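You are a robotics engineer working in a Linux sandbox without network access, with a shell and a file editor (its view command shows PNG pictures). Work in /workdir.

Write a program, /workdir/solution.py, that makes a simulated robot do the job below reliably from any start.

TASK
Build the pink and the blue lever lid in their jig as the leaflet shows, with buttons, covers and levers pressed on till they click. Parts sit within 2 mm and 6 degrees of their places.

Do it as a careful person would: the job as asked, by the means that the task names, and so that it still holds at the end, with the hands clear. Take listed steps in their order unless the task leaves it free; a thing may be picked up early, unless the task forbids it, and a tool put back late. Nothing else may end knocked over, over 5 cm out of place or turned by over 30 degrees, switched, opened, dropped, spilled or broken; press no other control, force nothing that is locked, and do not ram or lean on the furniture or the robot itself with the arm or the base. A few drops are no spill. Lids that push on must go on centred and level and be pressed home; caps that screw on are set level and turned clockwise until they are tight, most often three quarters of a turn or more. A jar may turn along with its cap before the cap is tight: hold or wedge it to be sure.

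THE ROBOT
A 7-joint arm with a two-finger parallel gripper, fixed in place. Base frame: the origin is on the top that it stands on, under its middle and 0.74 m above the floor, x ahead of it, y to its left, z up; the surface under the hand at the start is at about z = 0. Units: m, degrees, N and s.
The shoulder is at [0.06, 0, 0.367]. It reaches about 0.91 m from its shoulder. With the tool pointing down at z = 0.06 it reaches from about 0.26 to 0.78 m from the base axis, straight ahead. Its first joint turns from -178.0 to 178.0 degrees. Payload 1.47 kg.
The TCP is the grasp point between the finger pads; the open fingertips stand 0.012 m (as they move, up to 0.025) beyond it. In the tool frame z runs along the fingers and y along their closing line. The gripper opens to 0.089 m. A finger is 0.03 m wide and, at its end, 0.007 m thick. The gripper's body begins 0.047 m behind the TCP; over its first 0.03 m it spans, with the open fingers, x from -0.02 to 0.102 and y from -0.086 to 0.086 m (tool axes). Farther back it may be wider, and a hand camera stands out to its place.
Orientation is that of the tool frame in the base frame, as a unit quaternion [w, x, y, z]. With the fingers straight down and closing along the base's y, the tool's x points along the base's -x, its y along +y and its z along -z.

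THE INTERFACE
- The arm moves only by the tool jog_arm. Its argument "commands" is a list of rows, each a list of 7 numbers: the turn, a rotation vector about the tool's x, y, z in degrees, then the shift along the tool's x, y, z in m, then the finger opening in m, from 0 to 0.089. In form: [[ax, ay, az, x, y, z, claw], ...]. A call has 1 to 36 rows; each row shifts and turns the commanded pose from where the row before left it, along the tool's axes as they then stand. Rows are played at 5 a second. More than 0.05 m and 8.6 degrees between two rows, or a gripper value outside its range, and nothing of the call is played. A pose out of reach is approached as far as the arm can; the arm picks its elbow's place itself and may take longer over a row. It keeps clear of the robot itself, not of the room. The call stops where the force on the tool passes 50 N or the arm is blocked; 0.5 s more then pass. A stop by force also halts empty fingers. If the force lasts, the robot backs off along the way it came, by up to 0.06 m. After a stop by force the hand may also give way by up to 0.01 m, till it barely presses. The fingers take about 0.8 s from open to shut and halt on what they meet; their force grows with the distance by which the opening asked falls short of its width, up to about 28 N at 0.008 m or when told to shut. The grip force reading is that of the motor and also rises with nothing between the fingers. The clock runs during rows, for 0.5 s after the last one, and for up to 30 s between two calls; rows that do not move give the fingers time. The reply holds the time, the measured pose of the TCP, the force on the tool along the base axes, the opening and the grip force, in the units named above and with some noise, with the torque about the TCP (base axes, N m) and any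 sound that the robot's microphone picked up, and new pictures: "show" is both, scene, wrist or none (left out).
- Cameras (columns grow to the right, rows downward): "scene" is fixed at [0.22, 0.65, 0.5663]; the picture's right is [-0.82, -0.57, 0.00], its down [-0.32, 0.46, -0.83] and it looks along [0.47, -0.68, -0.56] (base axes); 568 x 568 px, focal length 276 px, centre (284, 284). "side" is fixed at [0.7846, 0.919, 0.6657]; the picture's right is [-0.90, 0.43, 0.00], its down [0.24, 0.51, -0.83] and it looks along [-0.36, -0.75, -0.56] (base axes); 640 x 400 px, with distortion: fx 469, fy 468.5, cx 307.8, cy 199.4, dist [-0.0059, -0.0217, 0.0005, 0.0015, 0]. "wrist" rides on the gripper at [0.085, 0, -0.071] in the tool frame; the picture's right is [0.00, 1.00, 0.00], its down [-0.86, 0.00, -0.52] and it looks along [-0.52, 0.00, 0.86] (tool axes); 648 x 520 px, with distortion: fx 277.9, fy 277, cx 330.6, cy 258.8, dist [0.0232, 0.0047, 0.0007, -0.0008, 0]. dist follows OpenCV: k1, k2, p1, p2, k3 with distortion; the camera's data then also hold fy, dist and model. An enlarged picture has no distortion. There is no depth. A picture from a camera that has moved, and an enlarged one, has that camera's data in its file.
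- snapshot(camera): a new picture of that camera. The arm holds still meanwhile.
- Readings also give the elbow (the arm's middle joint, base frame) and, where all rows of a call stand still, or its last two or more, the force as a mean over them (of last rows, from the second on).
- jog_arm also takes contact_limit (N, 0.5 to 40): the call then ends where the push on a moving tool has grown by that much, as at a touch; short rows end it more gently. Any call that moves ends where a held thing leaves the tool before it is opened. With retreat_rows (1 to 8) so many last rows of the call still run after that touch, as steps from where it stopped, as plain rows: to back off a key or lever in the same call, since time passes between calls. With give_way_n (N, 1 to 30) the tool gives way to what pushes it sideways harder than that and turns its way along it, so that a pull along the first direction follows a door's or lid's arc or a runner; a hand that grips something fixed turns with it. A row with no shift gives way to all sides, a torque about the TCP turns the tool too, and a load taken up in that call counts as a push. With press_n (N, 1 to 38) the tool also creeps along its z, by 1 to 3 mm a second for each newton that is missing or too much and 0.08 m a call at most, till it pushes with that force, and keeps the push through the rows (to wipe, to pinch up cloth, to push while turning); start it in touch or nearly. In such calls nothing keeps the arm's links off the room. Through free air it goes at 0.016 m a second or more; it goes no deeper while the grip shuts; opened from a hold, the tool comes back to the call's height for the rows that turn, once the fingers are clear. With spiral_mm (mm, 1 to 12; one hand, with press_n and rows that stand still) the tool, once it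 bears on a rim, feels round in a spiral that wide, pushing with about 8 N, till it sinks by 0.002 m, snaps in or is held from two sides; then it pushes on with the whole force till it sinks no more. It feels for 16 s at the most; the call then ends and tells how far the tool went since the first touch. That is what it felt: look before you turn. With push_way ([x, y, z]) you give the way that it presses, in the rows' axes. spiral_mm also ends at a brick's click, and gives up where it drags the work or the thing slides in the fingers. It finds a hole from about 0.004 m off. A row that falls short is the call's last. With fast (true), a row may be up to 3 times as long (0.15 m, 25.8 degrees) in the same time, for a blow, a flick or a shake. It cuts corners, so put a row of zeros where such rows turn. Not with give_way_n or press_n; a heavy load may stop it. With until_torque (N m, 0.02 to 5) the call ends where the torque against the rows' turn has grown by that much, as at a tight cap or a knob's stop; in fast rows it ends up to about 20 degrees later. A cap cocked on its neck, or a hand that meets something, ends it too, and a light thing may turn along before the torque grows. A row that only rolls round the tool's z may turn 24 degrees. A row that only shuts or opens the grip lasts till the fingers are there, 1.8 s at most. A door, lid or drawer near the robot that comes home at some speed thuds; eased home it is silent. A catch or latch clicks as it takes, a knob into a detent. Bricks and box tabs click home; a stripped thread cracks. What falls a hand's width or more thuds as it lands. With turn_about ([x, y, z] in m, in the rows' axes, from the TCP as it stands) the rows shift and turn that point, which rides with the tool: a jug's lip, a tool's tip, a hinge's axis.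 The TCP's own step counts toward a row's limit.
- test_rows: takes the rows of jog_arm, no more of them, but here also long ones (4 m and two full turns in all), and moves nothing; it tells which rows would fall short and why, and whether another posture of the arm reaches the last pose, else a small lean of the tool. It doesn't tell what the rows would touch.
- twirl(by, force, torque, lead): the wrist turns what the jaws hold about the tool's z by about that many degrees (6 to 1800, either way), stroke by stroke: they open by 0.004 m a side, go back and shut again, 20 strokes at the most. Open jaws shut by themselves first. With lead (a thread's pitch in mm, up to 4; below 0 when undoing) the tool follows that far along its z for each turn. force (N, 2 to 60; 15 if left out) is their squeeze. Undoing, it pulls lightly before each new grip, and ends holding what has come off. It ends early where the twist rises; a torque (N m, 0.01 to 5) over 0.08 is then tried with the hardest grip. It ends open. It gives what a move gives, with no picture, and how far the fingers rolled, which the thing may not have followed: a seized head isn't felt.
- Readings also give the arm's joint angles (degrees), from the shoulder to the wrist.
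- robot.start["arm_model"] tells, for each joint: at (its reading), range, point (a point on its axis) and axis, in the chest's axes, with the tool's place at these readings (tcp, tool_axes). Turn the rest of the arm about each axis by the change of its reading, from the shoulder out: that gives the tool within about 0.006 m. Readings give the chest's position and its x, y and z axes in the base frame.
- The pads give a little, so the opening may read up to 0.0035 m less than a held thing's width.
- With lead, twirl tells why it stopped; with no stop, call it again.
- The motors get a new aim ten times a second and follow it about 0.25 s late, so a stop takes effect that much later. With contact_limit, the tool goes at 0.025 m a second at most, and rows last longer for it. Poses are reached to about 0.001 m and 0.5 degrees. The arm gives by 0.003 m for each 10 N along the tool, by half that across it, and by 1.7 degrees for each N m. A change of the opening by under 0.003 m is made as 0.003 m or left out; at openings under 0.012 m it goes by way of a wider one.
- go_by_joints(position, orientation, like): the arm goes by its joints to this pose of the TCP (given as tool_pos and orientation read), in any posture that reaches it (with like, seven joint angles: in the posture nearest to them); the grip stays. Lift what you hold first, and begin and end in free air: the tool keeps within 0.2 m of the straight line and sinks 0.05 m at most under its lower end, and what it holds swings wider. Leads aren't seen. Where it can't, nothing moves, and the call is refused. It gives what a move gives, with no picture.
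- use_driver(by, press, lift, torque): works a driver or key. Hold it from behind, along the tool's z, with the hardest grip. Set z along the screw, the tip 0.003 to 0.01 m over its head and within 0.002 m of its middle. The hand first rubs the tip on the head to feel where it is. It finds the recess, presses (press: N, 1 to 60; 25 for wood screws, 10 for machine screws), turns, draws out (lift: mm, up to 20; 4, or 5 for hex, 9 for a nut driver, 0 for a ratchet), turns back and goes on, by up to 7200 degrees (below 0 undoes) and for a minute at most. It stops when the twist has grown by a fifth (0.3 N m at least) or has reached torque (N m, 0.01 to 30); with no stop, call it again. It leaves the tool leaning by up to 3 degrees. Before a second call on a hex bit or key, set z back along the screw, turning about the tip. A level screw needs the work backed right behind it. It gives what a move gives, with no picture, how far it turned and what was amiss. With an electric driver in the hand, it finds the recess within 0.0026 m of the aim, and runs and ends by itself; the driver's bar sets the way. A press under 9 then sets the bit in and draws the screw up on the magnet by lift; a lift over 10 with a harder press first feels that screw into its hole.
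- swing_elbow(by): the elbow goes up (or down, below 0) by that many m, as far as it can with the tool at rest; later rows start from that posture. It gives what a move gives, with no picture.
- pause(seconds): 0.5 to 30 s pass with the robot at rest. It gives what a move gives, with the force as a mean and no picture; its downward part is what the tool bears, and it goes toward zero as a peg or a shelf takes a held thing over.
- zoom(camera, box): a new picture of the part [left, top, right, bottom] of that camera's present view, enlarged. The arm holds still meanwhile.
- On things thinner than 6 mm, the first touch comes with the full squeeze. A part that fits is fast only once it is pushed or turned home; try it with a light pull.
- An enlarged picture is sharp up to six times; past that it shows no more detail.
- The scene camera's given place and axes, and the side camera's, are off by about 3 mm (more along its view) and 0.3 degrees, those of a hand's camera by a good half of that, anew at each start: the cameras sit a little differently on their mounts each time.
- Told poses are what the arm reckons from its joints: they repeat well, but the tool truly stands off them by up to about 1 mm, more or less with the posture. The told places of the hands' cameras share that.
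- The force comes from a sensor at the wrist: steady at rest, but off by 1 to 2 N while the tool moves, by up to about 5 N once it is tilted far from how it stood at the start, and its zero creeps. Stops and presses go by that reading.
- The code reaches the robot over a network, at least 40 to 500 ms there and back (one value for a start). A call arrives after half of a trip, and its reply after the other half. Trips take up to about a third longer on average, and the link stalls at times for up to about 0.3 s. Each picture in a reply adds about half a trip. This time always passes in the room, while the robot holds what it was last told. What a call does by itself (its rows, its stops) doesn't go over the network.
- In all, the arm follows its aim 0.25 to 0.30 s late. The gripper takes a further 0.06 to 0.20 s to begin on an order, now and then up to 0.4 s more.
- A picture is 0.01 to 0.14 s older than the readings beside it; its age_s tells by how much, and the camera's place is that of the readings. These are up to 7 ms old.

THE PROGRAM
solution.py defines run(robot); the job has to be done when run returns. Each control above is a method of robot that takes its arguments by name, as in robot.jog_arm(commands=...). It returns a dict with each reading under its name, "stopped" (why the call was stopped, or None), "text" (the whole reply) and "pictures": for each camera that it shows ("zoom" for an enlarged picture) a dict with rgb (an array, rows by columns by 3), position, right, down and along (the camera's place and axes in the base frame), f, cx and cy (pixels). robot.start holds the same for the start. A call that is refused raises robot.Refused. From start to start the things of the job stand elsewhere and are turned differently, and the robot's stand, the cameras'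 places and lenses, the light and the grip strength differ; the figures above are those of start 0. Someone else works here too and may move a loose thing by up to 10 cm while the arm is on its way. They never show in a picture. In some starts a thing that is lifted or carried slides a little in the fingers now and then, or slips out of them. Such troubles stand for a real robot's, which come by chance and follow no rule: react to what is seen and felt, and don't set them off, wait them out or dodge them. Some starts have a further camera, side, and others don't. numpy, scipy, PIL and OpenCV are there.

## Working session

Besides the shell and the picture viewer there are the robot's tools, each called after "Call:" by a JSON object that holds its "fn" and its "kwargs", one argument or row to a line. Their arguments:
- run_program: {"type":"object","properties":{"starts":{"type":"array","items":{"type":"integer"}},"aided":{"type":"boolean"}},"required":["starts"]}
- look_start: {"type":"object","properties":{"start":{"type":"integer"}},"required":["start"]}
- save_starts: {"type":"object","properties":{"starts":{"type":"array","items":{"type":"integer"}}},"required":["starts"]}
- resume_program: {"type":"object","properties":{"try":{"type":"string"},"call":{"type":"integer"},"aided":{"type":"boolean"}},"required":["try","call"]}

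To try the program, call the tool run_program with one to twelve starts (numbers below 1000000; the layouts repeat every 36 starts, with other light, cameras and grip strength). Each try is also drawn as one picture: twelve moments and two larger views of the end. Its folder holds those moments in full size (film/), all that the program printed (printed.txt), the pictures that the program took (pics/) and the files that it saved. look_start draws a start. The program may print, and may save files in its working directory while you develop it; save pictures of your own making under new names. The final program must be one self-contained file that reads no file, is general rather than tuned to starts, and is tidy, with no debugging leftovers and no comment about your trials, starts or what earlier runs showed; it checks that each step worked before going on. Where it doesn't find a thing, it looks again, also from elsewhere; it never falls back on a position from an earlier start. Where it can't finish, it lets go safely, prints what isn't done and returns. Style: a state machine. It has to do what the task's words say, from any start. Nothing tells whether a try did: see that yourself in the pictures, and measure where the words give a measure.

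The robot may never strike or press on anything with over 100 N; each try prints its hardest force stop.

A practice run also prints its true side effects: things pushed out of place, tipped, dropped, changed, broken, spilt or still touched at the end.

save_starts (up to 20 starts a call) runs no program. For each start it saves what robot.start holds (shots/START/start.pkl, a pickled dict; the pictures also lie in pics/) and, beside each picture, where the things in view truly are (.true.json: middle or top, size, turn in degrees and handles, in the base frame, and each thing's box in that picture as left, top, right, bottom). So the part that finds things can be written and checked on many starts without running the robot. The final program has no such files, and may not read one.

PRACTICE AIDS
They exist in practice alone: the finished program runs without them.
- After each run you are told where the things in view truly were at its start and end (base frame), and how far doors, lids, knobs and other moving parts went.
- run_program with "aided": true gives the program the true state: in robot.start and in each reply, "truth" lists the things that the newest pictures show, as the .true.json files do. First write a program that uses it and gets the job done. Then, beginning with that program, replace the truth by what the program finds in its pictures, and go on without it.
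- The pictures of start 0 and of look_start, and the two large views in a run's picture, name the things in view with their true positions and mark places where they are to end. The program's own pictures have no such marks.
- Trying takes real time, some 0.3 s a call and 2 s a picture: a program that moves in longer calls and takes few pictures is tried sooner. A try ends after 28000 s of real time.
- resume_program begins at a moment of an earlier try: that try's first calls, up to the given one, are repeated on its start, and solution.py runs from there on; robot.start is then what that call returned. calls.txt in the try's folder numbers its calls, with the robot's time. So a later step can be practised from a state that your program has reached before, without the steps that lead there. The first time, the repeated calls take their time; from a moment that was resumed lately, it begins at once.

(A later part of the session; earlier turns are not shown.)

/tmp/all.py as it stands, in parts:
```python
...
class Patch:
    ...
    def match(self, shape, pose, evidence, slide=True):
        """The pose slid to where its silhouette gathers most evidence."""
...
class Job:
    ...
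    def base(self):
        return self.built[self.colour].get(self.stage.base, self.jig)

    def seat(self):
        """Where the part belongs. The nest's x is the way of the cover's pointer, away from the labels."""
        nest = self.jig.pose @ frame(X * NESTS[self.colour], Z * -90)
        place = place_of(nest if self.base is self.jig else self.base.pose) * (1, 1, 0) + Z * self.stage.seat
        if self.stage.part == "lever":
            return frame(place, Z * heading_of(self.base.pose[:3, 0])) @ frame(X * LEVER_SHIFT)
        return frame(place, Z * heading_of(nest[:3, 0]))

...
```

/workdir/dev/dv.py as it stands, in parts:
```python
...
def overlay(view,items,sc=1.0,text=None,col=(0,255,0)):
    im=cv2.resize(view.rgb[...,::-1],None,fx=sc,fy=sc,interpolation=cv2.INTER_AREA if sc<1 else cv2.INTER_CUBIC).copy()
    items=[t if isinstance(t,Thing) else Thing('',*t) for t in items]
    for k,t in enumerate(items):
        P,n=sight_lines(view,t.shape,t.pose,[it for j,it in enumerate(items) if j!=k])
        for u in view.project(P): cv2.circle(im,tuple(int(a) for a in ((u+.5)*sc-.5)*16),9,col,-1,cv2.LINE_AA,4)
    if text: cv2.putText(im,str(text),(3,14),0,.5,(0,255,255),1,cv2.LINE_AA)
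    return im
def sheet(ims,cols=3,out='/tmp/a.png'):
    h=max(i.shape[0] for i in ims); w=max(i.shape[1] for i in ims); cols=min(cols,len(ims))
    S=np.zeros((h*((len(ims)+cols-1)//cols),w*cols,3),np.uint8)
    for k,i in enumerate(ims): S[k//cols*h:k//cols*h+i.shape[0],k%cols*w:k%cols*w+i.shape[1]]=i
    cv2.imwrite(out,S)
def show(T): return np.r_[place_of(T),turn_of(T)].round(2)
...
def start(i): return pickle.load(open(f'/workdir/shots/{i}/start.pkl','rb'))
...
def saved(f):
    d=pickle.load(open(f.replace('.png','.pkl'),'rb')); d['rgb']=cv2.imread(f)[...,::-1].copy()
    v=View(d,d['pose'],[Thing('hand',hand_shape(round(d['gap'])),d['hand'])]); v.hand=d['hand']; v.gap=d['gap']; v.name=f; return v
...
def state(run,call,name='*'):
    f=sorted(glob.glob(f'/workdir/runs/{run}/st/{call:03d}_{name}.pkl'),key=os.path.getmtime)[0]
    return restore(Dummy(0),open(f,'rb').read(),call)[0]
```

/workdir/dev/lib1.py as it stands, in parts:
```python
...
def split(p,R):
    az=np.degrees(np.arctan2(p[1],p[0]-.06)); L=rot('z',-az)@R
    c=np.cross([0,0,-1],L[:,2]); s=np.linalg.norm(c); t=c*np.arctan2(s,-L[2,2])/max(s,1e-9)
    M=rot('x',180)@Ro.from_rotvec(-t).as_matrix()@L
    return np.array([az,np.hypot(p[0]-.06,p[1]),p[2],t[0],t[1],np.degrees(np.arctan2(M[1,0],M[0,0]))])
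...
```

```bash
cd /workdir/runs; python3 - <<'E'
import glob,re,numpy as np
rows=[]
for f in sorted(glob.glob('0*/log.txt')):
    for l in open(f):
        m=re.match(r'   t([\d.]+) \[([^]]*)\] J \[([^]]*)\](.*)',l)
        if m:
            J=np.array(m.group(3).split(),float)
            if J[3]>=174.5 or 'REACH' in l: rows.append((f[:11],np.array(m.group(2).split(),float).round(),J,'REACH' in l))
seen=set()
for r in rows:
    k=(r[0],tuple(r[2]))
    if k not in seen:
        seen.add(k); print(r[0],r[1],r[2],r[3])
E
cd /workdir/dev; python3 -c "
from dv import *
print(start(0)['arm_model']['range'])"
```

```text
018_start3/ [ 15. 221.  92. -14.  -2.  95.] [ -2.  -7.  18. 175. -49.  16. -46.] False
018_start3/ [ 15. 221.  92. -14.  -2.  95.] [ -3.  -6.  19. 175. -50.  16. -46.] False
022_start5/ [ 17. 227. 183.  -0.  -0.  -0.] [ 16. -37.   0. 175.   0.  42.  -0.] False
022_start5/ [-40. 172. 110.  -5.  13.  20.] [-35. -17.  -2. 177.  -9.  34. -10.] False
022_start5/ [-42. 157.  52.  -5.  13.  22.] [-40.   5.  -5. 177. -26.  12.   2.] False
022_start5/ [-40. 172. 110.  -5.  13.  20.] [-37. -17.   0. 177.  -8.  34. -10.] False
022_start5/ [-12. 102.  54.  -1.  28.   2.] [-11.   6.  -1. 176.  -2.  26.   0.] False
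022_start5/ [-12. 102.  53.  -1.  28.   2.] [-11.   7.  -1. 176.  -2.  26.   0.] False
022_start5/ [  9. 206. 113. -12.   5.  66.] [ 14. -15.   1. 176. -24.  28. -37.] False
022_start5/ [  9. 206. 113. -12.   5.  66.] [ 14. -15.   1. 175. -24.  28. -37.] False
022_start5/ [  7. 202.  92.  -7.   4.  58.] [ 12.  -9.  -6. 177. -28.  18. -32.] False
022_start5/ [  7. 202.  92.  -7.   4.  58.] [ 12.  -9.  -6. 177. -28.  18. -31.] False
022_start5/ [  6. 202. 100.  -8.   4.  58.] [ 10. -12.  -3. 178. -23.  20. -35.] False
022_start5/ [  6. 202. 100.  -8.   4.  58.] [ 10. -12.  -3. 178. -24.  20. -35.] False
022_start5/ [ 31. 161. 107.   3.  14. -11.] [ 28. -18.   2. 178.   5.  33.   5.] False
022_start5/ [ 31. 162.  93.   3.  14. -11.] [ 28. -12.   2. 178.   6.  28.   4.] False
022_start5/ [ 31. 161.  92.   3.  14. -11.] [ 29. -12.   2. 178.   6.  28.   4.] False
022_start5/ [ 32. 147.  33.   3.  14. -12.] [ 26.  13.  10. 177.  21.   4.  -5.] False
022_start5/ [ 31. 161.  92.   3.  14. -11.] [ 32. -12.  -3. 178.   3.  27.   6.] False
022_start5/ [  9. 202. 103.  12.   6. 116.] [   3.  -11.    1.  175.   28.   26. -148.] False
022_start5/ [  9. 204. 131.  12.   6. 116.] [   0.  -21.    1.  175.   20.   35. -142.] False
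022_start5/ [  9. 204. 131.  12.   6. 116.] [   0.  -21.    1.  175.   21.   35. -142.] False
022_start7/ [-13. 206. 114.  12.   4. -72.] [-17. -16.  -2. 176.  25.  27.  43.] False
022_start7/ [-13. 207. 174.  12.   4. -72.] [-22. -35.  -1. 175.  15.  47.  51.] False
023_start3/ [ 12. 223. 104.  -0.  -0. -71.] [  8. -12.   5. 178.   3.  14.  70.] False
023_start3/ [ 12. 223.  91.  -0.  -0. -71.] [  8.  -7.   5. 178.   3.   9.  70.] False
023_start3/ [ 11. 223.  91.  -0.  -0. -71.] [  7.  -7.   5. 178.   3.   9.  69.] False
023_start3/ [ 11. 223.  91.  -0.  -0. -71.] [ 13.  -7.  -3. 178.  -3.   9.  73.] False
023_start3/ [ 11. 223. 103.  -0.  -0. -71.] [ 10. -12.   2. 178.   1.  14.  71.] False
023_start7/ [-13. 208. 110.  13.   4. -72.] [-19. -14.   0. 175.  28.  27.  40.] False
023_start7/ [-13. 206. 113.  12.   4. -72.] [-17. -16.  -1. 176.  26.  27.  42.] False
023_start7/ [-12. 207. 107.  12.   6. -62.] [-13. -13.  -5. 175.  22.  27.  35.] False
023_start7/ [-13. 208. 107.  11.   6. -62.] [-12. -12.  -6. 175.  22.  26.  36.] False
023_start7/ [-12. 207. 107.  11.   6. -62.] [-12. -13.  -6. 175.  22.  26.  36.] False
023_start7/ [-12. 207.  97.  11.   6. -62.] [-10.  -9.  -7. 175.  25.  23.  34.] False
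023_start7/ [-12. 206. 105.  11.   6. -63.] [ -9. -12.  -9. 175.  20.  25.  38.] False
023_start7/ [-12. 206. 105.  11.   6. -63.] [ -9. -12.  -9. 175.  21.  25.  38.] False
023_start7/ [ -13.  206.  106.  -13.    5. -112.] [ -7. -12.   0. 175. -28.  27. 145.] False
023_start7/ [ -12.  205.  124.  -13.    6. -113.] [ -5. -18.   1. 175. -23.  33. 141.] False
023_start7/ [-12. 204. 131.  11.   6. -63.] [-20. -21.   2. 175.  20.  35.  39.] False
023_start7/ [  9. 218. 111.   4.   3. 126.] [  10.  -14.   -2.  177.    9.   21. -136.] False
023_start7/ [ -3. 166.  94.  11.  12. -42.] [  0. -12. -12. 178.  14.  28.  21.] False
023_start7/ [ -3. 166.  92.  11.  12. -42.] [  1. -11. -12. 178.  15.  27.  20.] False
023_start7/ [ -3. 166. 142.  11.  12. -42.] [ -6. -30.  -9. 178.   6.  46.  27.] False
024_start10 [-17. 160. 124.   9.  17. -26.] [-23. -20.  -1. 175.   9.  43.  12.] False
024_start10 [-18. 161.  91.   8.  17. -26.] [-22.  -8.  -1. 175.  12.  32.   9.] False
024_start10 [-17. 160. 101.   8.  17. -26.] [-22. -12.  -1. 175.  11.  35.  10.] False
024_start10 [-18. 161. 101.   8.  17. -26.] [-22. -12.  -2. 175.  11.  35.  10.] False
024_start10 [-17. 161.  91.   8.  17. -26.] [-21.  -8.  -2. 175.  12.  32.  10.] False
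024_start10 [-21. 165. 105.   6.  13. -24.] [-23. -17.  -2. 178.   8.  32.  13.] False
024_start10 [-21. 165. 105.   6.  13. -24.] [-23. -17.  -1. 178.   8.  32.  13.] False
024_start10 [-21. 164. 115.   6.  13. -24.] [-24. -21.  -1. 178.   7.  36.  14.] False
024_start10 [-20. 165. 115.   6.  13. -24.] [-25. -21.   1. 178.   9.  36.  13.] False
024_start10 [-21. 165. 105.   6.  13. -24.] [-25. -17.   0. 178.   9.  32.  12.] False
024_start10 [-18. 152.  46.   6.  13. -27.] [-19.   8.   6. 176.  39.  10.  -7.] False
024_start10 [-21. 164. 104.   6.  13. -24.] [-20. -16.  -6. 178.   6.  32.  14.] False
024_start10 [-21. 164. 113.   6.  13. -24.] [-21. -20.  -5. 178.   5.  35.  15.] False
024_start11 [ 25. 227.  90.   4.   2. 110.] [  26.   -5.    1.  175.   21.   12. -128.] False
024_start11 [ 25. 227.  89.   4.   2. 110.] [  27.   -5.    1.  175.   22.   12. -129.] False
024_start11 [ 25. 226. 138.   4.   2. 110.] [  21.  -23.    3.  176.   11.   30. -121.] False
024_start12 [ -1. 152. 104.  -5.  18.  16.] [  3. -14.  -0. 176.  -6.  37.  -6.] False
024_start12 [ -1. 153.  91.  -5.  18.  16.] [  2.  -9.   0. 176.  -7.  32.  -6.] False
024_start8/ [  1. 221. 108.  -0.   0.  79.] [  2. -14.  -1. 179.  -2.  16. -78.] False
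024_start8/ [  1. 223.  48.  -0.  -0.  79.] [  2.  11.  -2. 175.  -2.  -6. -77.] False
024_start8/ [  1. 223.  48.  -0.  -0.  79.] [  2.  11.  -2. 175.  -2.  -7. -77.] False
024_start8/ [  1. 222. 108.  -0.  -0.  79.] [  2. -14.  -2. 179.  -2.  16. -78.] False
025_start13 [ 52. 221. 108.   0.   0. -72.] [ 50. -14.   4. 178.   4.  16.  69.] False
025_start13 [ 52. 221. 109.   0.   0. -72.] [ 50. -14.   4. 179.   4.  16.  70.] False
025_start13 [ 52. 222. 108.   0.   0. -72.] [ 49. -14.   4. 178.   4.  16.  69.] False
025_start13 [ 52. 223.  48.   0.   0. -72.] [ 51.  11.   2. 175.   2.  -6.  71.] False
025_start13 [ 52. 223. 108.   0.   0. -72.] [ 50. -14.   2. 178.   3.  16.  70.] False
025_start14 [ 27. 231. 105.  -0.  -0. -88.] [ 13. -12.  20. 177.  16.  14.  78.] False
025_start14 [ 27. 231.  86.   0.  -0. -88.] [  9.  -4.  22. 176.  12.   7.  80.] False
025_start14 [ 27. 231.  86.  -0.  -0. -87.] [  9.  -4.  22. 176.  11.   7.  80.] False
025_start14 [ 27. 232.  86.  -0.  -0. -88.] [  8.  -3.  23. 176.  10.   7.  81.] False
025_start14 [ 27. 233.  85.  -0.  -0. -88.] [  8.  -3.  23. 176.   9.   7.  82.] False
025_start14 [ 27. 233.  84.  -0.  -0. -88.] [  7.  -3.  23. 176.   7.   6.  83.] False
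025_start14 [ 28. 230. 120.  -0.  -0. -88.] [ 13. -18.  21. 177.  18.  20.  76.] False
025_start14 [ 28. 231. 120.  -0.  -0. -88.] [ 13. -17.  21. 177.  18.  20.  76.] False
025_start14 [  27.  231.  123.   -0.    0. -118.] [ 27. -18.   1. 177.   1.  21. 117.] False
025_start14 [  27.  232.  109.    0.    0. -118.] [ 27. -12.   1. 176.   1.  16. 117.] False
025_start14 [  27.  231.   91.    0.    0. -118.] [ 26.  -5.   1. 176.   1.   9. 117.] False
025_start14 [  27.  231.  125.    0.   -0. -118.] [ 26. -19.   1. 177.   1.  22. 117.] False
025_start14 [  27.  231.  125.    0.    0. -118.] [ 26. -18.   1. 177.   1.  22. 117.] False
025_start14 [  26.  240.  142.    0.   -0. -116.] [ 26. -22.   0. 175.   0.  27. 116.] False
025_start14 [  26.  240.  109.    0.   -0. -116.] [ 26. -11.   0. 175.   1.  16. 115.] False
025_start14 [  26.  241.   91.    0.   -0. -116.] [ 26.  -4.   0. 175.   1.   9. 115.] False
025_start14 [  26.  241.   90.    0.   -0. -116.] [ 26.  -4.   1. 175.   1.   9. 115.] False
025_start14 [  26.  241.   90.    0.   -0. -116.] [ 26.  -4.   1. 175.   0.   9. 116.] False
025_start14 [  26.  239.  124.    0.   -0. -116.] [ 25. -16.   1. 176.   1.  20. 115.] False
025_start16 [  7. 220. 104.   0.   0.  73.] [  8. -13.  -1. 179.  -1.  14. -72.] False
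025_start16 [  7. 220.  91.  -0.   0.  73.] [  8.  -7.  -1. 178.  -1.   9. -72.] False
025_start16 [  7. 220.  91.  -0.   0.  73.] [  8.  -8.  -1. 178.  -1.   9. -72.] False
025_start16 [  7. 220.  90.   0.   0.  73.] [  8.  -7.  -1. 179.  -1.   9. -72.] False
025_start16 [ 46. 184. 100.  -6.  13.  25.] [ 49. -11.   0. 175. -10.  29. -12.] False
025_start16 [ 35. 206. 100.  14. -21.  34.] [  76.  -40. -116.  178. -120.   13.    9.] False
025_start16 [ 35. 206. 100.  15. -21.  35.] [  76.  -40. -116.  178. -120.   14.    9.] False
025_start16 [ 34. 216. 105.  14. -21.  35.] [  74.  -14.  -42.  174.  124.    7. -161.] True
025_start16 [ 46. 183. 104.  -6.  13.  23.] [ 49. -13.  -0. 175. -10.  31. -11.] False
025_start16 [ 46. 183. 104.  -5.  13.  23.] [ 49. -13.  -0. 175.  -9.  31. -12.] False
026_start19 [-17. 232. 110.   0.  -0.  78.] [-17. -13.   0. 177.   1.  16. -78.] False
026_start19 [-17. 232.  89.   0.  -0.  78.] [-17.  -4.  -0. 176.   0.   8. -78.] False
026_start19 [-17. 232.  89.   0.  -0.  78.] [-17.  -5.  -0. 176.   0.   8. -78.] False
026_start19 [-17. 233.  89.   0.  -0.  77.] [-18.  -4.   0. 176.   1.   8. -78.] False
026_start19 [-17. 234. 101.   0.  -0.  77.] [-18.  -9.   0. 176.   0.  13. -78.] False
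026_start20 [ 17. 227. 182.   0.  -0.   0.] [ 17. -37.  -0. 175.   0.  42.  -0.] False
026_start20 [  7. 205. 114.  11.   6. -62.] [ -0. -15.   2. 175.  24.  29.  35.] False
026_start20 [  7. 206. 114.  12.   6. -62.] [ -0. -14.   2. 175.  24.  29.  35.] False
026_start20 [ 53. 229.  98.   0.  -0. -52.] [ 52.  -8.   1. 177.   1.  12.  52.] False
026_start20 [ 53. 230.  95.   0.  -0. -53.] [ 52.  -7.   1. 177.   2.  10.  51.] False
026_start20 [ 53. 229.  95.   0.  -0. -53.] [ 52.  -7.   1. 177.   2.  10.  52.] False
026_start20 [ 53. 228.  94.   0.  -0. -53.] [ 52.  -7.   2. 177.   2.  10.  51.] False
026_start20 [ 53. 229. 106.   0.  -0. -53.] [ 52. -12.   2. 177.   2.  14.  51.] False
026_start20 [  7. 203. 106.  12.   6. -62.] [  3. -12.  -1. 175.  25.  27.  33.] False
026_start20 [-25. 218.  91.  -0.   0. -64.] [-15.  -8. -15. 178. -13.   9.  73.] False
026_start20 [-25. 218.  91.  -0.   0. -65.] [-15.  -8. -15. 179. -13.   9.  73.] False
026_start20 [-25. 218.  90.  -0.   0. -65.] [ -8.  -8. -24. 178. -19.   9.  77.] False
026_start20 [-25. 218. 102.  -0.   0. -65.] [-10. -13. -22. 179. -20.  14.  78.] False
026_start20 [   8.  203.  106.  -13.    5. -113.] [ 14. -13.  -1. 176. -30.  26. 146.] False
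026_start20 [   8.  204.  106.  -13.    5. -113.] [ 14. -12.  -1. 175. -30.  27. 146.] False
026_start20 [   8.  205.  106.  -13.    5. -113.] [ 17. -12.  -4. 175. -30.  27. 146.] False
026_start20 [   8.  204.   99.  -13.    5. -113.] [ 16. -10.  -3. 175. -32.  25. 148.] False
026_start20 [   8.  203.  107.  -13.    5. -113.] [ 17. -13.  -3. 175. -29.  27. 146.] False
026_start20 [   8.  203.  106.  -13.    5. -113.] [ 17. -13.  -3. 175. -30.  27. 146.] False
026_start20 [   8.  204.  105.  -13.    6. -113.] [ 11. -12.   3. 175. -27.  27. 144.] False
026_start20 [   8.  203.   98.  -10.    5. -113.] [ 10. -11.   1. 176. -27.  22. 142.] False
026_start20 [   8.  203.   91.  -10.    5. -113.] [  8.  -8.   2. 176. -31.  20. 145.] False
026_start20 [   8.  202.  106.  -10.    5. -113.] [ 11. -14.   1. 177. -24.  25. 140.] False
026_start20 [   8.  202.  106.   -9.    6. -123.] [ 11. -13.   1. 176. -20.  26. 146.] False
026_start20 [   8.  203.   99.   -8.    6. -123.] [ 10. -11.   1. 176. -22.  22. 146.] False
026_start20 [   8.  203.   91.   -8.    6. -123.] [  8.  -8.   2. 176. -24.  20. 148.] False
026_start20 [   8.  202.  107.   -8.    6. -123.] [ 10. -14.   0. 176. -19.  25. 144.] False
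026_start20 [   8.  203.  106.  -13.    5. -112.] [ 14. -12.  -0. 175. -29.  27. 145.] False
026_start20 [   8.  204.  106.  -13.    5. -113.] [ 14. -13.  -0. 175. -29.  27. 145.] False
026_start20 [   8.  205.  107.  -13.    6. -113.] [ 14. -12.   0. 175. -27.  27. 144.] False
026_start20 [   8.  205.  106.  -13.    6. -113.] [ 14. -12.   0. 175. -28.  27. 144.] False
026_start20 [   8.  204.  107.  -14.    6. -113.] [ 13. -12.   2. 175. -28.  28. 145.] False
026_start21 [-11. 207. 113. -13.   6.  66.] [ -5. -14.   1. 175. -26.  29. -36.] False
026_start21 [-12. 206.  97. -12.   5.  67.] [ -8.  -9.   0. 175. -31.  24. -33.] False
026_start21 [-12. 206. 122. -12.   5.  67.] [ -5. -18.   0. 176. -23.  32. -40.] False
026_start21 [-12. 206. 122. -12.   5.  67.] [ -5. -18.   0. 176. -23.  31. -40.] False
026_start21 [-11. 204. 131.  13.   6. 116.] [ -19.  -21.   -0.  175.   20.   35. -142.] False
026_start21 [-11. 205. 131.  13.   6. 116.] [ -19.  -20.   -0.  175.   20.   36. -142.] False
026_start21 [-12. 195. 131.  -0.   8.   2.] [-12. -24.   0. 177.  -0.  35.  -2.] False
026_start21 [-12. 195. 107.  -0.   8.   2.] [-12. -15.   0. 177.  -0.  26.  -2.] False
026_start21 [-12. 195.  88.  -0.   8.   2.] [-12.  -8.   0. 177.  -1.  19.  -1.] False
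026_start21 [-12. 196.  88.  -0.   8.   2.] [-12.  -8.   0. 177.  -1.  18.  -2.] False
026_start21 [-12. 196.  88.  -0.   8.   2.] [-12.  -8.   0. 177.  -1.  18.  -1.] False
026_start21 [-12. 197.  87.  -0.   8.   2.] [-12.  -7.   0. 177.  -1.  18.  -1.] False
026_start21 [-12. 197.  87.  -0.   7.   2.] [-12.  -7.   0. 177.  -1.  18.  -2.] False
026_start21 [-12. 198.  86.  -0.   7.   2.] [-12.  -7.   0. 177.  -1.  17.  -2.] False
026_start21 [-12. 195. 122.  -0.   8.   2.] [-12. -21.   0. 177.  -0.  31.  -2.] False
026_start21 [-12. 195. 122.  -0.   8.   2.] [-12. -21.   0. 177.  -0.  32.  -2.] False
026_start21 [-12. 206. 123.  12.   6. -63.] [-22. -18.   4. 175.  23.  33.  36.] False
026_start21 [  9. 219. 111.   4.   3. 125.] [   9.  -14.   -1.  176.   10.   21. -136.] False
026_start21 [ -3. 167.  92.  11.  12. -42.] [ -6. -11.  -3. 177.  19.  28.  18.] False
026_start21 [ -3. 167.  89.  11.  12. -42.] [ -6.  -9.  -3. 177.  20.  27.  17.] False
026_start21 [ -3. 167. 139.  11.  12. -42.] [-11. -28.  -1. 177.  12.  45.  24.] False
026_start23 [ -4. 165. 109. -21.  10.  64.] [ 17. -14.  -5. 176. -31.  39. -21.] False
026_start23 [ -4. 166.  91. -22.  10.  64.] [ 15.  -7.  -5. 175. -36.  33. -17.] False
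026_start23 [ -4. 165.  90. -21.  11.  64.] [ 15.  -7.  -5. 175. -36.  33. -16.] False
026_start23 [ -4. 165.  90. -21.  10.  64.] [ 15.  -6.  -5. 175. -36.  33. -16.] False
026_start23 [ -4. 166.  89. -21.  11.  64.] [ 14.  -6.  -5. 175. -36.  33. -16.] False
026_start23 [ -4. 165. 124. -21.  10.  64.] [ 18. -20.  -5. 176. -28.  44. -23.] False
026_start23 [ -4. 165. 124. -21.  11.  64.] [ 18. -19.  -5. 176. -28.  44. -23.] False
026_start23 [-58. 233. 120.   0.  -0. 137.] [ -58.  -16.    1.  177.    1.   20. -138.] False
026_start23 [-58. 233.  90.   0.  -0. 137.] [ -58.   -5.    0.  176.    0.    9. -138.] False
026_start23 [-58. 233.  90.   0.  -0. 137.] [ -59.   -5.    1.  176.    0.    9. -138.] False
026_start24 [ 15. 244. 111.   0.  -0. 110.] [  17.  -11.   -2.  175.   -1.   16. -110.] False
026_start24 [ -7. 206.  96. -13.  -4. 107.] [-10. -11.   2. 178. -58.  15. -52.] False
026_start24 [ -7. 207.  96. -13.  -4. 107.] [-10. -10.   2. 178. -58.  15. -52.] False
026_start24 [ -7. 206.  95. -14.  -4. 107.] [-11. -10.   3. 178. -60.  15. -50.] False
026_start24 [ 25. 226.  90.   4.   2. -70.] [ 30.  -5.  -4. 175.  19.  12.  52.] False
026_start24 [ 25. 226.  90.   4.   2. -70.] [ 31.  -5.  -4. 175.  19.  12.  52.] False
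026_start24 [ 25. 227. 140.   4.   2. -70.] [ 24. -23.  -1. 176.   8.  29.  60.] False
026_start25 [ -0. 180. 110.  11.   9. -50.] [ -7. -17.  -0. 178.  18.  31.  26.] False
026_start25 [ -0. 179. 109.  11.   9. -50.] [ -4. -17.  -4. 178.  16.  31.  28.] False
026_start25 [-22. 180.  89.  13.   5. -68.] [-12. -11. -16. 180.  29.  20.  34.] False
026_start25 [-22. 180.  89.  13.   5. -68.] [-12. -11. -16. 179.  28.  20.  34.] False
026_start26 [-37. 195.  96.  11.   8. -53.] [-41.  -9.  -0. 175.  24.  25.  25.] False
026_start26 [-37. 197. 105.  11.   8. -53.] [-39. -12.  -5. 175.  20.  28.  28.] False
027_start20 [ 17. 227. 183.   0.  -0.  -0.] [ 17. -37.  -0. 175.  -0.  42.   0.] False
027_start20 [  6. 206. 114.  12.   5. -71.] [ -1. -16.   2. 176.  26.  28.  41.] False
027_start20 [  6. 206. 114.  12.   5. -71.] [ -1. -15.   2. 176.  27.  29.  41.] False
027_start20 [  6. 206. 114.  12.   5. -71.] [ -1. -15.   2. 176.  27.  28.  41.] False
027_start20 [ 53. 230.  99.  -0.   0. -53.] [ 51.  -9.   2. 177.   1.  12.  53.] False
027_start20 [ 53. 230.  94.  -0.   0. -53.] [ 51.  -7.   2. 177.   1.  10.  52.] False
027_start20 [ 53. 229.  94.   0.  -0. -53.] [ 52.  -7.   1. 177.   1.  10.  52.] False
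027_start20 [ 53. 228. 107.  -0.   0. -53.] [ 52. -12.   1. 177.   1.  15.  52.] False
027_start20 [  8. 204. 108.  12.   6. -62.] [  3. -13.  -1. 175.  25.  28.  34.] False
027_start20 [  8. 205. 108.  12.   6. -62.] [  3. -13.  -1. 175.  25.  28.  33.] False
027_start25 [ -0. 179. 110.  11.   9. -50.] [ -6. -17.  -1. 178.  18.  31.  26.] False
027_start25 [ -0. 180. 110.  11.   9. -50.] [ -6. -17.  -0. 178.  18.  31.  26.] False
027_start25 [ -0. 180. 109.  11.   9. -50.] [ -3. -17.  -5. 178.  16.  31.  28.] False
028_start22 [ -9. 178.  90.  12.   7. -61.] [ -5. -11. -11. 179.  25.  22.  30.] False
028_start22 [ -9. 178.  90.  12.   7. -61.] [ -5. -11. -11. 179.  25.  22.  31.] False
028_start22 [ -9. 178.  91.  12.   7. -61.] [-21. -11.   9. 178.  35.  24.  24.] False
028_start22 [ -9. 178. 104.  12.   7. -61.] [-23. -16.  10. 179.  31.  29.  28.] False
028_start22 [-33. 175.  89. -12.   6.  63.] [-26. -11.  -4. 179. -35.  22. -26.] False
028_start22 [-33. 176.  89. -11.   8.  53.] [-25. -10.  -5. 178. -29.  24. -22.] False
028_start22 [-33. 176.  89. -12.   8.  54.] [-32. -10.   3. 178. -27.  23. -23.] False
028_start22 [-33. 177. 102. -12.   8.  53.] [-28. -15.   2. 179. -22.  28. -27.] False
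028_start23 [ -4. 165. 108. -22.  11.  64.] [ 17. -14.  -5. 175. -31.  39. -21.] False
028_start23 [ -4. 164. 124. -22.  11.  64.] [ 17. -19.  -4. 176. -28.  44. -24.] False
028_start23 [-21. 244. 125.   0.  -0.  -2.] [-20. -16.  -2. 175.  -1.  21.   2.] False
028_start23 [-58. 233. 125.   0.   0. -33.] [-57. -18.  -2. 176.  -1.  22.  33.] False
028_start23 [-58. 233.  91.   0.   0. -33.] [-56.  -5.  -2. 176.  -0.  10.  33.] False
028_start23 [-58. 232.  91.   0.   0. -33.] [-56.  -5.  -2. 176.  -0.   9.  33.] False
028_start23 [-58. 233.  91.   0.   0. -33.] [-57.  -5.  -0. 176.   1.   9.  32.] False
029_start20 [ 16. 228. 183.   0.  -0.   0.] [ 17. -37.  -0. 175.  -0.  42.  -0.] False
029_start20 [  7. 205. 114.  11.   6. -62.] [  2. -15.  -1. 175.  21.  29.  37.] False
029_start20 [ 53. 229.  98.  -0.  -0. -53.] [ 53.  -9.  -0. 177.  -0.  11.  53.] False
029_start20 [ 52. 230.  94.   0.  -0. -53.] [ 53.  -7.  -0. 177.   0.  10.  53.] False
029_start20 [ 53. 229.  94.   0.  -0. -53.] [ 52.  -7.   1. 177.   1.  10.  52.] False
029_start20 [ 53. 229. 106.   0.  -0. -53.] [ 52. -12.   1. 177.   1.  15.  52.] False
029_start20 [  8. 205. 106.  12.   6. -63.] [  3. -12.  -1. 175.  24.  27.  34.] False
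029_start20 [-25. 218.  91.   0.  -0. -65.] [-15.  -8. -15. 179. -13.   9.  73.] False
029_start20 [-25. 218.  91.  -0.   0. -65.] [-14.  -8. -15. 179. -13.   9.  73.] False
029_start20 [-25. 217.  90.   0.   0. -65.] [ -7.  -8. -26. 178. -21.   9.  78.] False
029_start20 [-25. 218. 103.  -0.   0. -65.] [ -9. -13. -24. 179. -22.  14.  78.] False
029_start20 [   8.  204.  106.  -13.    6. -112.] [ 13. -12.   1. 175. -27.  27. 144.] False
029_start20 [  9. 202. 103.  13.   6. -64.] [  3. -11.   0. 175.  28.  27.  32.] False
029_start20 [  9. 202.  93.  12.   6. -64.] [  5.  -8.   0. 175.  31.  23.  30.] False
029_start20 [  9. 202. 132.  12.   6. -64.] [  0. -22.   2. 176.  21.  36.  39.] False
029_start20 [  9. 203. 131.  12.   6. -64.] [  0. -21.   1. 175.  21.  36.  39.] False
029_start20 [  8. 204. 136.  13.   6. -63.] [ -1. -22.   1. 175.  20.  37.  38.] False
029_start20 [  8. 204. 105.  13.   6. -63.] [  3. -12.  -1. 175.  26.  27.  33.] False
029_start23 [-58. 234. 124.   0.   0. -32.] [-56. -18.  -3. 176.  -1.  22.  33.] False
029_start23 [-58. 233.  90.  -0.   0. -32.] [-56.  -5.  -2. 176.  -2.  10.  33.] False
029_start23 [-58. 233.  91.  -0.   0. -32.] [-56.  -5.  -2. 176.  -2.   9.  33.] False
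029_start23 [-58. 232.  91.  -0.  -0. -33.] [-56.  -5.  -2. 176.  -2.   9.  34.] False
029_start25 [ -0. 180. 110.  10.   9. -50.] [ -7. -17.  -0. 177.  18.  31.  27.] False
029_start25 [ -0. 180. 110.  11.   9. -50.] [ -3. -17.  -4. 178.  16.  31.  28.] False
029_start25 [-21. 179.  89.  13.   5. -69.] [-12. -11. -16. 180.  28.  20.  35.] False
029_start25 [-21. 180.  89.  13.   5. -69.] [-12. -11. -16. 179.  28.  20.  35.] False
029_start25 [-21. 180.  88.  13.   5. -69.] [ 29. -32. -91. 176. -58.  30.  88.] False
029_start25 [-22. 180. 102.  13.   5. -69.] [ 21. -37. -83. 177. -56.  36.  87.] False
030_start27 [-12. 184.  96. -12.   7.  62.] [ -6. -12.   0. 178. -28.  25. -30.] False
030_start27 [-12. 185.  96. -12.   7.  62.] [ -7. -12.   0. 178. -29.  25. -29.] False
030_start27 [-12. 184.  96. -12.   7.  62.] [-10. -12.   4. 178. -27.  24. -30.] False
030_start27 [-12. 184. 110. -12.   7.  62.] [ -6. -18.   2. 178. -22.  29. -34.] False
030_start28 [-11. 213. 210. -14.  -3. 101.] [  2. -48.  -1. 176. -18.  54. -77.] False
030_start28 [-11. 213. 110. -14.  -3. 101.] [-14. -16.   8. 179. -38.  19. -60.] False
030_start28 [-10. 213. 110. -14.  -3. 101.] [-16. -16.  11. 179. -36.  19. -61.] False
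030_start29 [-10. 190. 121.  10.   9. -50.] [-18. -19.   1. 176.  17.  34.  28.] False
030_start29 [-10. 191.  90.  10.   9. -50.] [-14.  -7.  -1. 175.  24.  25.  23.] False
030_start29 [-10. 191.  90.  10.   9. -50.] [-14.  -8.  -1. 175.  24.  24.  23.] False
030_start29 [-10. 190.  91.  11.   9. -50.] [-10.  -8.  -4. 175.  24.  24.  23.] False
030_start29 [-10. 190. 105.  11.   9. -50.] [-13. -13.  -4. 176.  19.  29.  26.] False
030_start29 [ -3. 136.  87.   1.  19.  -2.] [ -3. -11.   0. 179.   1.  31.   1.] False
030_start29 [ -3. 137.  87.   1.  19.  -2.] [ -3. -10.   0. 179.   1.  31.   1.] False
030_start29 [ -3. 136.  98.   1.  19.  -2.] [ -4. -15.   0. 179.   1.  35.   1.] False
030_start29 [-30. 151.  97.  -8.  17.  25.] [-25. -12.  -0. 177. -11.  34. -10.] False
030_start29 [-30. 151.  97.  -8.  17.  25.] [-25. -12.  -0. 177. -11.  34.  -9.] False
030_start29 [ -3. 137.  97.   1.  19.  -3.] [ -3. -15.   0. 179.   1.  35.   1.] False
030_start29 [ -3. 136.  87.   1.  19.  -2.] [ -4. -11.   0. 179.   1.  31.   1.] False
030_start29 [ -2. 138.  89.   1.  19.  -3.] [ -3. -11.   0. 178.   2.  31.   1.] False
030_start29 [ -2. 118.  32.   1.  19.  -4.] [ -4.  13.   2. 178.   5.   8.  -2.] False
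030_start29 [ -3. 136.  88.   1.  19.  -3.] [ -2. -11.  -1. 179.   1.  31.   1.] False
030_start29 [-22. 236.  98.  -0.  -0. -96.] [-20.  -7.  -2. 176.  -1.  11.  97.] False
030_start29 [-22. 237.  98.  -0.  -0. -96.] [-20.  -7.  -2. 176.  -1.  12.  97.] False
030_start31 [ 20. 215. 110.  14.   3. -80.] [ 17. -13.  -3. 175.  31.  26.  45.] False
030_start31 [ 20. 214. 111.  14.   2. -80.] [ 17. -13.  -3. 175.  31.  25.  45.] False
030_start31 [ 20. 214. 110.  14.   2. -80.] [ 19. -13.  -6. 175.  30.  25.  45.] False
031_start28 [-11. 213. 210. -14.  -3. 101.] [  2. -48.  -1. 176. -18.  54. -78.] False
031_start28 [-11. 214. 110. -14.  -2. 101.] [-14. -16.   8. 179. -38.  20. -60.] False
031_start28 [-11. 213. 110. -14.  -3. 101.] [-14. -16.   8. 179. -38.  19. -60.] False
031_start28 [-10. 212. 110. -14.  -3. 100.] [-15. -17.  11. 179. -35.  19. -62.] False
031_start28 [ -8. 219. 110. -14.  -2.  98.] [-14. -15.  12. 178. -34.  20. -60.] False
031_start28 [-16. 207. 110. -14.   3.  76.] [-12. -14.   3. 176. -29.  26. -43.] False
031_start28 [-16. 208. 110. -14.   3.  76.] [-13. -14.   3. 176. -30.  26. -43.] False
031_start28 [-16. 210. 110. -14.   3.  76.] [-12. -14.   3. 176. -30.  26. -42.] False
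031_start28 [-16. 210. 109. -14.   3.  76.] [-15. -14.   6. 176. -28.  26. -44.] False
031_start28 [-93. 230. 150.   0.   0.  -0.] [-92. -27.  -2. 176.  -2.  31.   1.] False
032_start28 [-11. 213. 210. -14.  -3. 101.] [  2. -48.  -1. 176. -18.  54. -78.] False
032_start28 [-11. 213. 110. -14.  -3. 101.] [-14. -16.   8. 179. -38.  19. -60.] False
032_start28 [-11. 213. 110. -14.  -3. 101.] [-14. -16.   8. 179. -38.  19. -61.] False
032_start28 [-10. 213. 109. -14.  -2. 101.] [-16. -16.  11. 179. -36.  19. -62.] False
032_start28 [ -8. 218. 110. -14.  -2.  98.] [-15. -15.  12. 178. -35.  19. -60.] False
032_start28 [ -6. 214. 110. -13.   3.  76.] [ -3. -13.   4. 175. -29.  26. -43.] False
032_start28 [-18. 186.  88. -13.   6.  66.] [-18.  -8.   4. 177. -34.  21. -29.] False
032_start28 [-17. 184.  88. -11.   9.  51.] [-16.  -8.   3. 176. -25.  23. -23.] False
032_start28 [-17. 184.  88. -11.   9.  51.] [-20.  -8.   8. 177. -23.  23. -24.] False
032_start28 [-12. 197.  90. -11.   8.  55.] [-17.  -7.  10. 175. -24.  23. -27.] False
032_start3/ [ 11. 222. 104.  -0.  -0. -71.] [  8. -13.   5. 179.   4.  14.  69.] False
032_start3/ [ 11. 222.  91.  -0.   0. -71.] [  8.  -7.   5. 178.   4.   9.  69.] False
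032_start3/ [ 11. 222.  90.  -0.   0. -71.] [ 12.  -7.  -1. 178.  -1.   9.  72.] False
032_start3/ [ 10. 232.  90.  -0.   0. -70.] [ 12.  -5.  -2. 176.  -1.   9.  71.] False
035_start27 [-11. 184.  96. -12.   7.  61.] [ -7. -12.   0. 178. -29.  25. -29.] False
035_start27 [-12. 184.  95. -12.   7.  62.] [-10. -12.   4. 178. -27.  24. -30.] False
035_start27 [-12. 185. 109. -12.   6.  62.] [ -6. -17.   2. 178. -22.  29. -34.] False
035_start27 [ 46. 177. 119.  10.  10. -46.] [ 38. -21.   1. 178.  16.  35.  26.] False
035_start27 [ 46. 178.  92.  10.  10. -46.] [ 42. -10.  -0. 177.  22.  25.  21.] False
035_start27 [ 46. 177.  92.  10.  10. -47.] [ 44. -10.  -4. 177.  21.  25.  22.] False
035_start32 [ -14.  224.   98.   13.   -4. -106.] [-14.  -8.   2. 175.  57.  16.  52.] True
035_start32 [ -14.  224.   98.   13.   -4. -106.] [-14.  -8.   2. 175.  56.  16.  52.] False
035_start32 [ -14.  224.  158.   13.   -4. -106.] [-23. -32.   2. 178.  26.  35.  76.] False
035_start35 [  29.  239.  111.    0.    0. -109.] [ 29. -11.   0. 175.   0.  16. 109.] False
035_start35 [  29.  240.   90.    0.    0. -109.] [ 29.  -4.   0. 175.   0.   9. 109.] False
035_start35 [  29.  240.   90.   -0.   -0. -109.] [ 30.  -4.  -1. 175.  -0.   9. 109.] False
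035_start35 [  29.  241.  101.   -0.   -0. -109.] [ 30.  -8.  -0. 175.  -0.  13. 109.] False
[[-175.0, 175.0], [-116.0, 118.0], [-175.0, 175.0], [-3.0, 181.0], [-175.0, 175.0], [-95.0, 178.0], [-175.0, 175.0]]
```

```bash
cd /workdir/runs/035_start34;  awk '/STATE choose button pink/{f=1} /STATE choose button blue/{exit} f' log.txt | awk '/STATE insert/{g=1} /STATE carry|STATE recover|STATE release/{g=0} g' | sed -e 's/  */ /g' -e 's/J \[[^]]*\]//' -e 's/stopped in row.*/STOP/' -e 's/the force on the tool.*/STOP/' | cut -c1-100 | awk 'NR<=28 || NR>=58'
```

```text
STATE insert button pink 345 s call 249
 t379.1 [ 10.4 394.4 90.5 -0.1 0.1 4.2]  F [-0.9 0.4 -0.1] g14.0 
 t379.9 [ 10.5 393. 90.7 -0.1 0.1 4.1]  F [-0.6 0.3 0.1] g14.0 
 t380.8 [ 10.5 394.6 90.6 -0.1 0. 4.1]  F [-0.8 0.3 0. ] g14.0 
 t381.6 [ 10.5 392.9 90.3 -0.1 0.1 4.1]  F [-0.7 0.4 0. ] g14.0 
 t382.5 [ 10.4 394.8 90.6 -0.1 0. 4.1]  F [-0.6 0.3 -0.1] g14.0 
 t384.1 [ 10.5 394.6 84.9 -0.1 0.1 4.1]  F [-1. -0.1 1.5] g14.0 STOP
rub at 56.4
 t387.0 [ 10.4 394.7 84.5 -0.1 0.1 4.2]  F [-2. -0.6 5. ] g14.0 
 t388.1 [ 10.4 394.6 84.7 -0.1 0.1 4.2]  F [-1.3 0.1 1.8] g14.0 STOP
insert 0 height 56.2 off [ 0.7 0.5 6.2 -0.3 0. 59.9]
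 t388.9 [ 10.5 393.5 99.6 0.2 0.1 4.2]  F [-1. 0.4 -0.1] g14.0 
STATE insert button pink 360 s call 260
 t391.2 [ 10.4 394.4 90.4 0.2 -0.6 4.2]  F [-0.6 0.4 0. ] g14.0 
 t392.7 [ 10.4 395.3 85.5 0.2 -0.6 4.2]  F [-1.2 0.1 1.5] g14.0 STOP
rub at 56.6
 t395.5 [ 10.4 394.6 84. 0.1 -0.5 4.2]  F [-1.4 0.2 3.1] g14.0 
 t396.6 [ 10.3 394.4 84.1 0.2 -0.6 4.2]  F [-1. 0.3 1.7] g14.0 STOP
insert 1 height 55.2 off [ 0.3 -0.1 5.2 0. -0.1 60. ]
 t397.5 [ 10.4 394.4 100.4 0.2 -0.6 4.2]  F [-0.5 0.2 -0.1] g14.0 
STATE insert button pink 374 s call 267
 t399.7 [ 10.2 395.7 91.6 0.2 -0.6 4.4]  F [-0.5 0.4 0.2] g14.0 
 t400.6 [ 10.2 395.4 91.6 0.2 -0.6 4.4]  F [-0.5 0.3 0.1] g14.0 
 t402.2 [ 10.2 396.4 85.7 0.2 -0.6 4.3]  F [-0.4 0.2 0.4] g14.0 STOP
rub at 56.5
 t405.0 [ 10.2 396.2 85.5 0.2 -0.9 4.4]  F [-0.3 0.5 4.3] g14.0 
 t406.1 [ 10.2 395.9 85.5 0.2 -0.8 4.4]  F [-0.7 0.4 1. ] g14.0 STOP
insert 2 height 56.3 off [ 1.7 0.4 6.3 -0.1 0. 60. ]
 t439.7 [ 10.4 392.5 91.8 0.5 -2.9 4.2]  F [-0.5 0.3 -0.3] g14.0 
 t441.3 [ 10.4 393.4 84.7 0.5 -2.9 4.2]  F [-0.9 0. 1. ] g14.0 STOP
rub at 55.3
 t444.2 [ 10.4 393.5 83.8 0.4 -2.9 4.2]  F [-1.8 -0.4 5. ] g14.0 
 t445.3 [ 10.4 393.5 84.1 0.5 -2.9 4.2]  F [-1.1 -0.1 1.4] g14.0 STOP
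insert 6 height 54.7 off [-0.5 -0.3 4.7 0. 0.3 60. ]
 t446.2 [ 10.4 392.9 101.2 0.5 -2.9 4.2]  F [-0.4 0.1 -0.2] g14.0 
TROUBLE it does not go in
STATE insert button pink 464 s call 324
 t470.6 [ 10.3 393.6 88.5 -0.6 0. 94.6]  F [-0.1 0.4 -0.3] g14.0 
 t472.1 [ 10.3 393.5 84.3 -0.6 0. 94.6]  F [-0.4 0.6 1.2] g14.0 STOP
rub at 57.9
 t475.0 [ 10.3 393.3 81.8 -0.6 0. 94.6]  F [-0.2 0.4 -0.3] g14.0 
 t476.5 [ 10.3 393.5 78.9 -0.6 0. 94.6]  F [-1.1 0.4 1.6] g14.0 STOP
insert 0 height 52.5 off [ 0. 0.3 2.5 0. 0.2 59.8]
```

```bash
cd /workdir/dev; ls ../runs/035_start34/st | grep -E "^(24[0-9]|25[0-9]|260|32[0-9])_" | tr '\n' ' '; grep -n -E "view|STATE (line_up|insert) button pink" ../runs/035_start34/log.txt | grep -A1 "line_up button pink" | grep view | tr '\n' ' '
```

```text
242_grasp.pkl 245_carry.pkl 247_line_up.pkl 249_insert.pkl 258_carry.pkl 258_line_up.pkl 260_insert.pkl 320_carry.pkl 322_line_up.pkl 324_insert.pkl 328_release.pkl 418:   view 47 436:   view 48 450:   view 49 465:   view 50 481:   view 51 497:   view 52 512:   view 53 554:   view 56 
```

```bash
cd /workdir/dev; python3 - <<'E'
from dv import *
ims=[]
for call,vn in ((249,47),(260,48),(324,56)):
    job=state('035_start34',call,'insert'); v=saved(f'/workdir/runs/035_start34/v{vn:03d}.png')
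    load=job.pilot.load; held=replace(load,pose=job.arm.pose@load.pose)
    valve=job.built['pink']['valve']; base=job.base
    print(show(valve.pose),show(base.pose),show(held.pose), show(job.seat()))
    ims.append(overlay(v,[held,base,valve]))
sheet(ims,2)
E
```

```text
[445.9  71.1  12.    0.    0.  -45. ] [446.   71.8  20.    0.    0.  -45. ] [445.2  71.9  71.4  -0.3   0.   14.9] [446.   71.8  50.    0.    0.  -45. ]
[445.9  71.1  12.    0.    0.  -45. ] [446.6  71.3  20.    0.    0.  -45. ] [445.6  72.1  71.1   0.    0.6  15.1] [446.6  71.3  50.    0.    0.  -45. ]
[445.9  71.1  12.    0.    0.  -45. ] [446.  71.  20.   0.   0. -45.] [446.2  71.6  73.4   0.8   0.1  14.8] [446.  71.  50.   0.   0. -45.]
```

View /tmp/a.png

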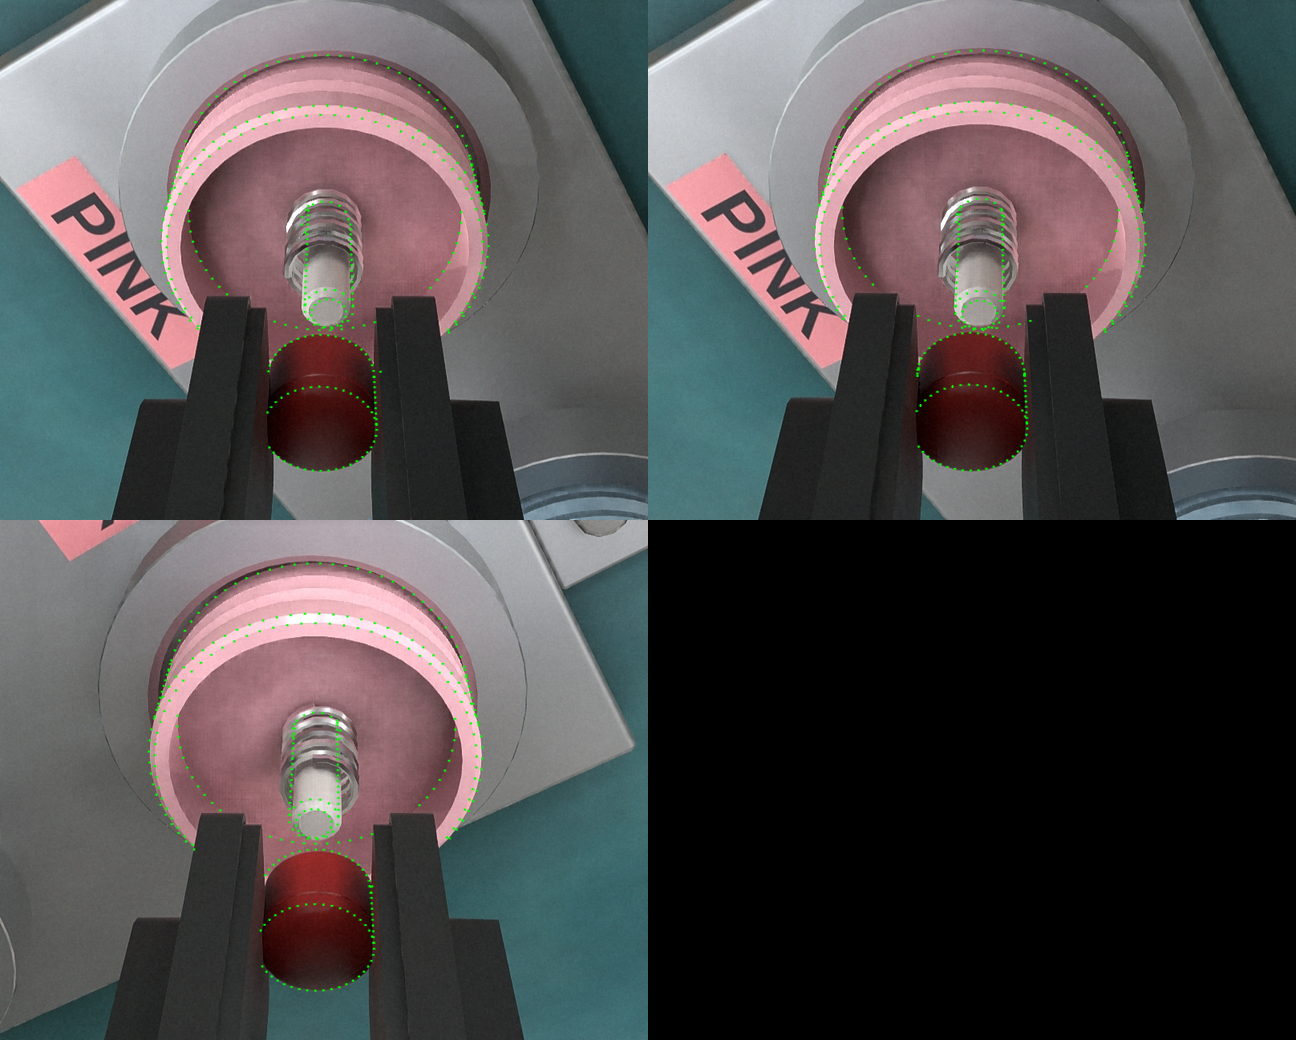

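```bash
cd /workdir/dev; cat > heldstat.py <<'E'
import glob,re,sys,collections,numpy as np
np.set_printoptions(precision=2,suppress=True,linewidth=200)
D=collections.defaultdict(list)
for f in sorted(sum((glob.glob(f'/workdir/runs/{a}*/log.txt') for a in sys.argv[1:]),[])):
    for l in open(f):
        if l.startswith('STATE') and len(l.split())>4: part=l.split()[2]
        if l.startswith('grasped'): c=np.zeros(3); rub=0
        if l.startswith('held'):
            n=np.array(re.findall(r'-?\d+\.\d*',l),float); c=c+n[:3]; t=n[3:6]
        if l.startswith('rub at'): rub=1
        if l.startswith('insert 0'): D[part].append([*c,float(l.split()[3]),rub,t[1]])
ok=dict(valve=15.5,seal=22,stopper=23,spring=45,button=54,cover=42,lever=63.8)
for p,r in D.items():
    r=np.array(r); r=r[abs(r[:,2])<4]; g=r[:,3]<ok[p]
    s=np.polyfit(r[g,2],r[g,3],1)
    print(p,len(r),'fail',(~g).sum(),'rub',int(r[:,4].sum()),'mean',r[:,:3].mean(0),'sd',r[:,:3].std(0),'corr xz %.2f'%np.corrcoef(r[:,0],r[:,2])[0,1],'h sd %.2f slope %.2f'%(r[g,3].std(),s[0]),'h+dz sd %.2f'%(r[g,3]+r[g,2]).std(),'tilt sd %.1f'%r[:,5].std())
    print('     rubbed/failed:',*[str(x[[0,1,2,3]]) for x in r[(r[:,4]>0)|~g]][:8])
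E
python3 heldstat.py 024 025 026 028 029 030 032 035 | cut -c1-260
```

```text
valve 74 fail 1 rub 7 mean [ 0.17 -0.02 -0.12] sd [0.18 0.32 0.31] corr xz -0.19 h sd 0.32 slope -0.69 h+dz sd 0.26 tilt sd 0.2
     rubbed/failed: [ 0.   0.3 -0.4 12.7] [ 0.1 -0.4  0.4 30.2] [ 0.3  0.1 -0.4 11.9] [-0.3  0.3  0.4 11.7] [ 0.1 -0.2 -0.3 12.5] [ 0.2  0.4  0.2 11.8] [ 0.1  0.   0.3 11.7]
seal 72 fail 0 rub 13 mean [-0.15 -0.04 -0.07] sd [0.32 0.29 0.53] corr xz -0.69 h sd 0.88 slope -0.92 h+dz sd 0.73 tilt sd 0.6
     rubbed/failed: [-0.1  0.   0.2 18.1] [ 0.1 -0.7 -1.  19.1] [-0.2  1.2 -0.5 15.9] [-0.1  0.5 -0.2 16.4] [-0.6 -0.6  0.8 15.1] [-0.2 -0.2 -0.5 16.3] [-0.2 -0.1 -1.  17. ] [ 0.1 -0.1 -0.4 16.7]
stopper 71 fail 0 rub 1 mean [ 0.02 -0.04 -0.18] sd [0.22 0.27 0.41] corr xz 0.04 h sd 0.23 slope -0.16 h+dz sd 0.41 tilt sd 0.2
     rubbed/failed: [ 0.1  0.2 -0.3 19.7]
spring 71 fail 3 rub 0 mean [-0.07 -0.05  0.16] sd [0.33 0.3  0.43] corr xz -0.25 h sd 0.45 slope 0.22 h+dz sd 0.66 tilt sd 1.2
     rubbed/failed: [-0.1 -0.6  0.4 56.8] [ 0.  -0.7  1.3 56.3] [ 0.8  0.5  0.9 56.8]
button 65 fail 3 rub 32 mean [-0.13 -0.02  0.06] sd [0.29 0.29 0.41] corr xz -0.59 h sd 0.40 slope -0.88 h+dz sd 0.19 tilt sd 0.2
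     rubbed/failed: [-0.2  0.4  0.1 51. ] [-0.2  0.5  0.  51.1] [ 0.1  0.   0.  51.3] [-0.3 -0.1  0.6 50.8] [ 0.  -0.2  0.  51.4] [ 0.  -0.4  0.1 51. ] [-0.5 -0.4  0.6 50.5] [ 0.4  0.2 -0.9 51.9]
cover 60 fail 1 rub 11 mean [-0.22 -0.04  0.35] sd [0.19 0.26 0.37] corr xz -0.03 h sd 0.29 slope -0.33 h+dz sd 0.36 tilt sd 0.3
     rubbed/failed: [-0.2  0.   0.3 42.7] [-0.2 -0.4  0.3 39.6] [-0.3 -0.1  0.1 39.9] [-0.4 -0.2  0.2 39. ] [-0.3  0.   0.2 39.7] [-0.5  0.3  0.6 39.2] [-0.4  0.  -0.1 39.9] [ 0.1  0.   0.2 39.6]
lever 58 fail 14 rub 0 mean [-0.05 -0.02 -0.06] sd [0.28 0.23 0.46] corr xz -0.52 h sd 0.61 slope -0.74 h+dz sd 0.55 tilt sd 0.8
     rubbed/failed: [-0.4  0.3  0.2 76.5] [-0.1 -0.2  0.4 75.1] [ 0.7  0.  -1.2 76.1] [-0.1  0.1 -0.1 75. ] [-0.3 -0.3 -0.6 75. ] [ 0.2 -0.2 -0.2 75. ] [-0.4  0.   0.5 74.1] [ 0.1  0.1 -0.4 70.3]
```

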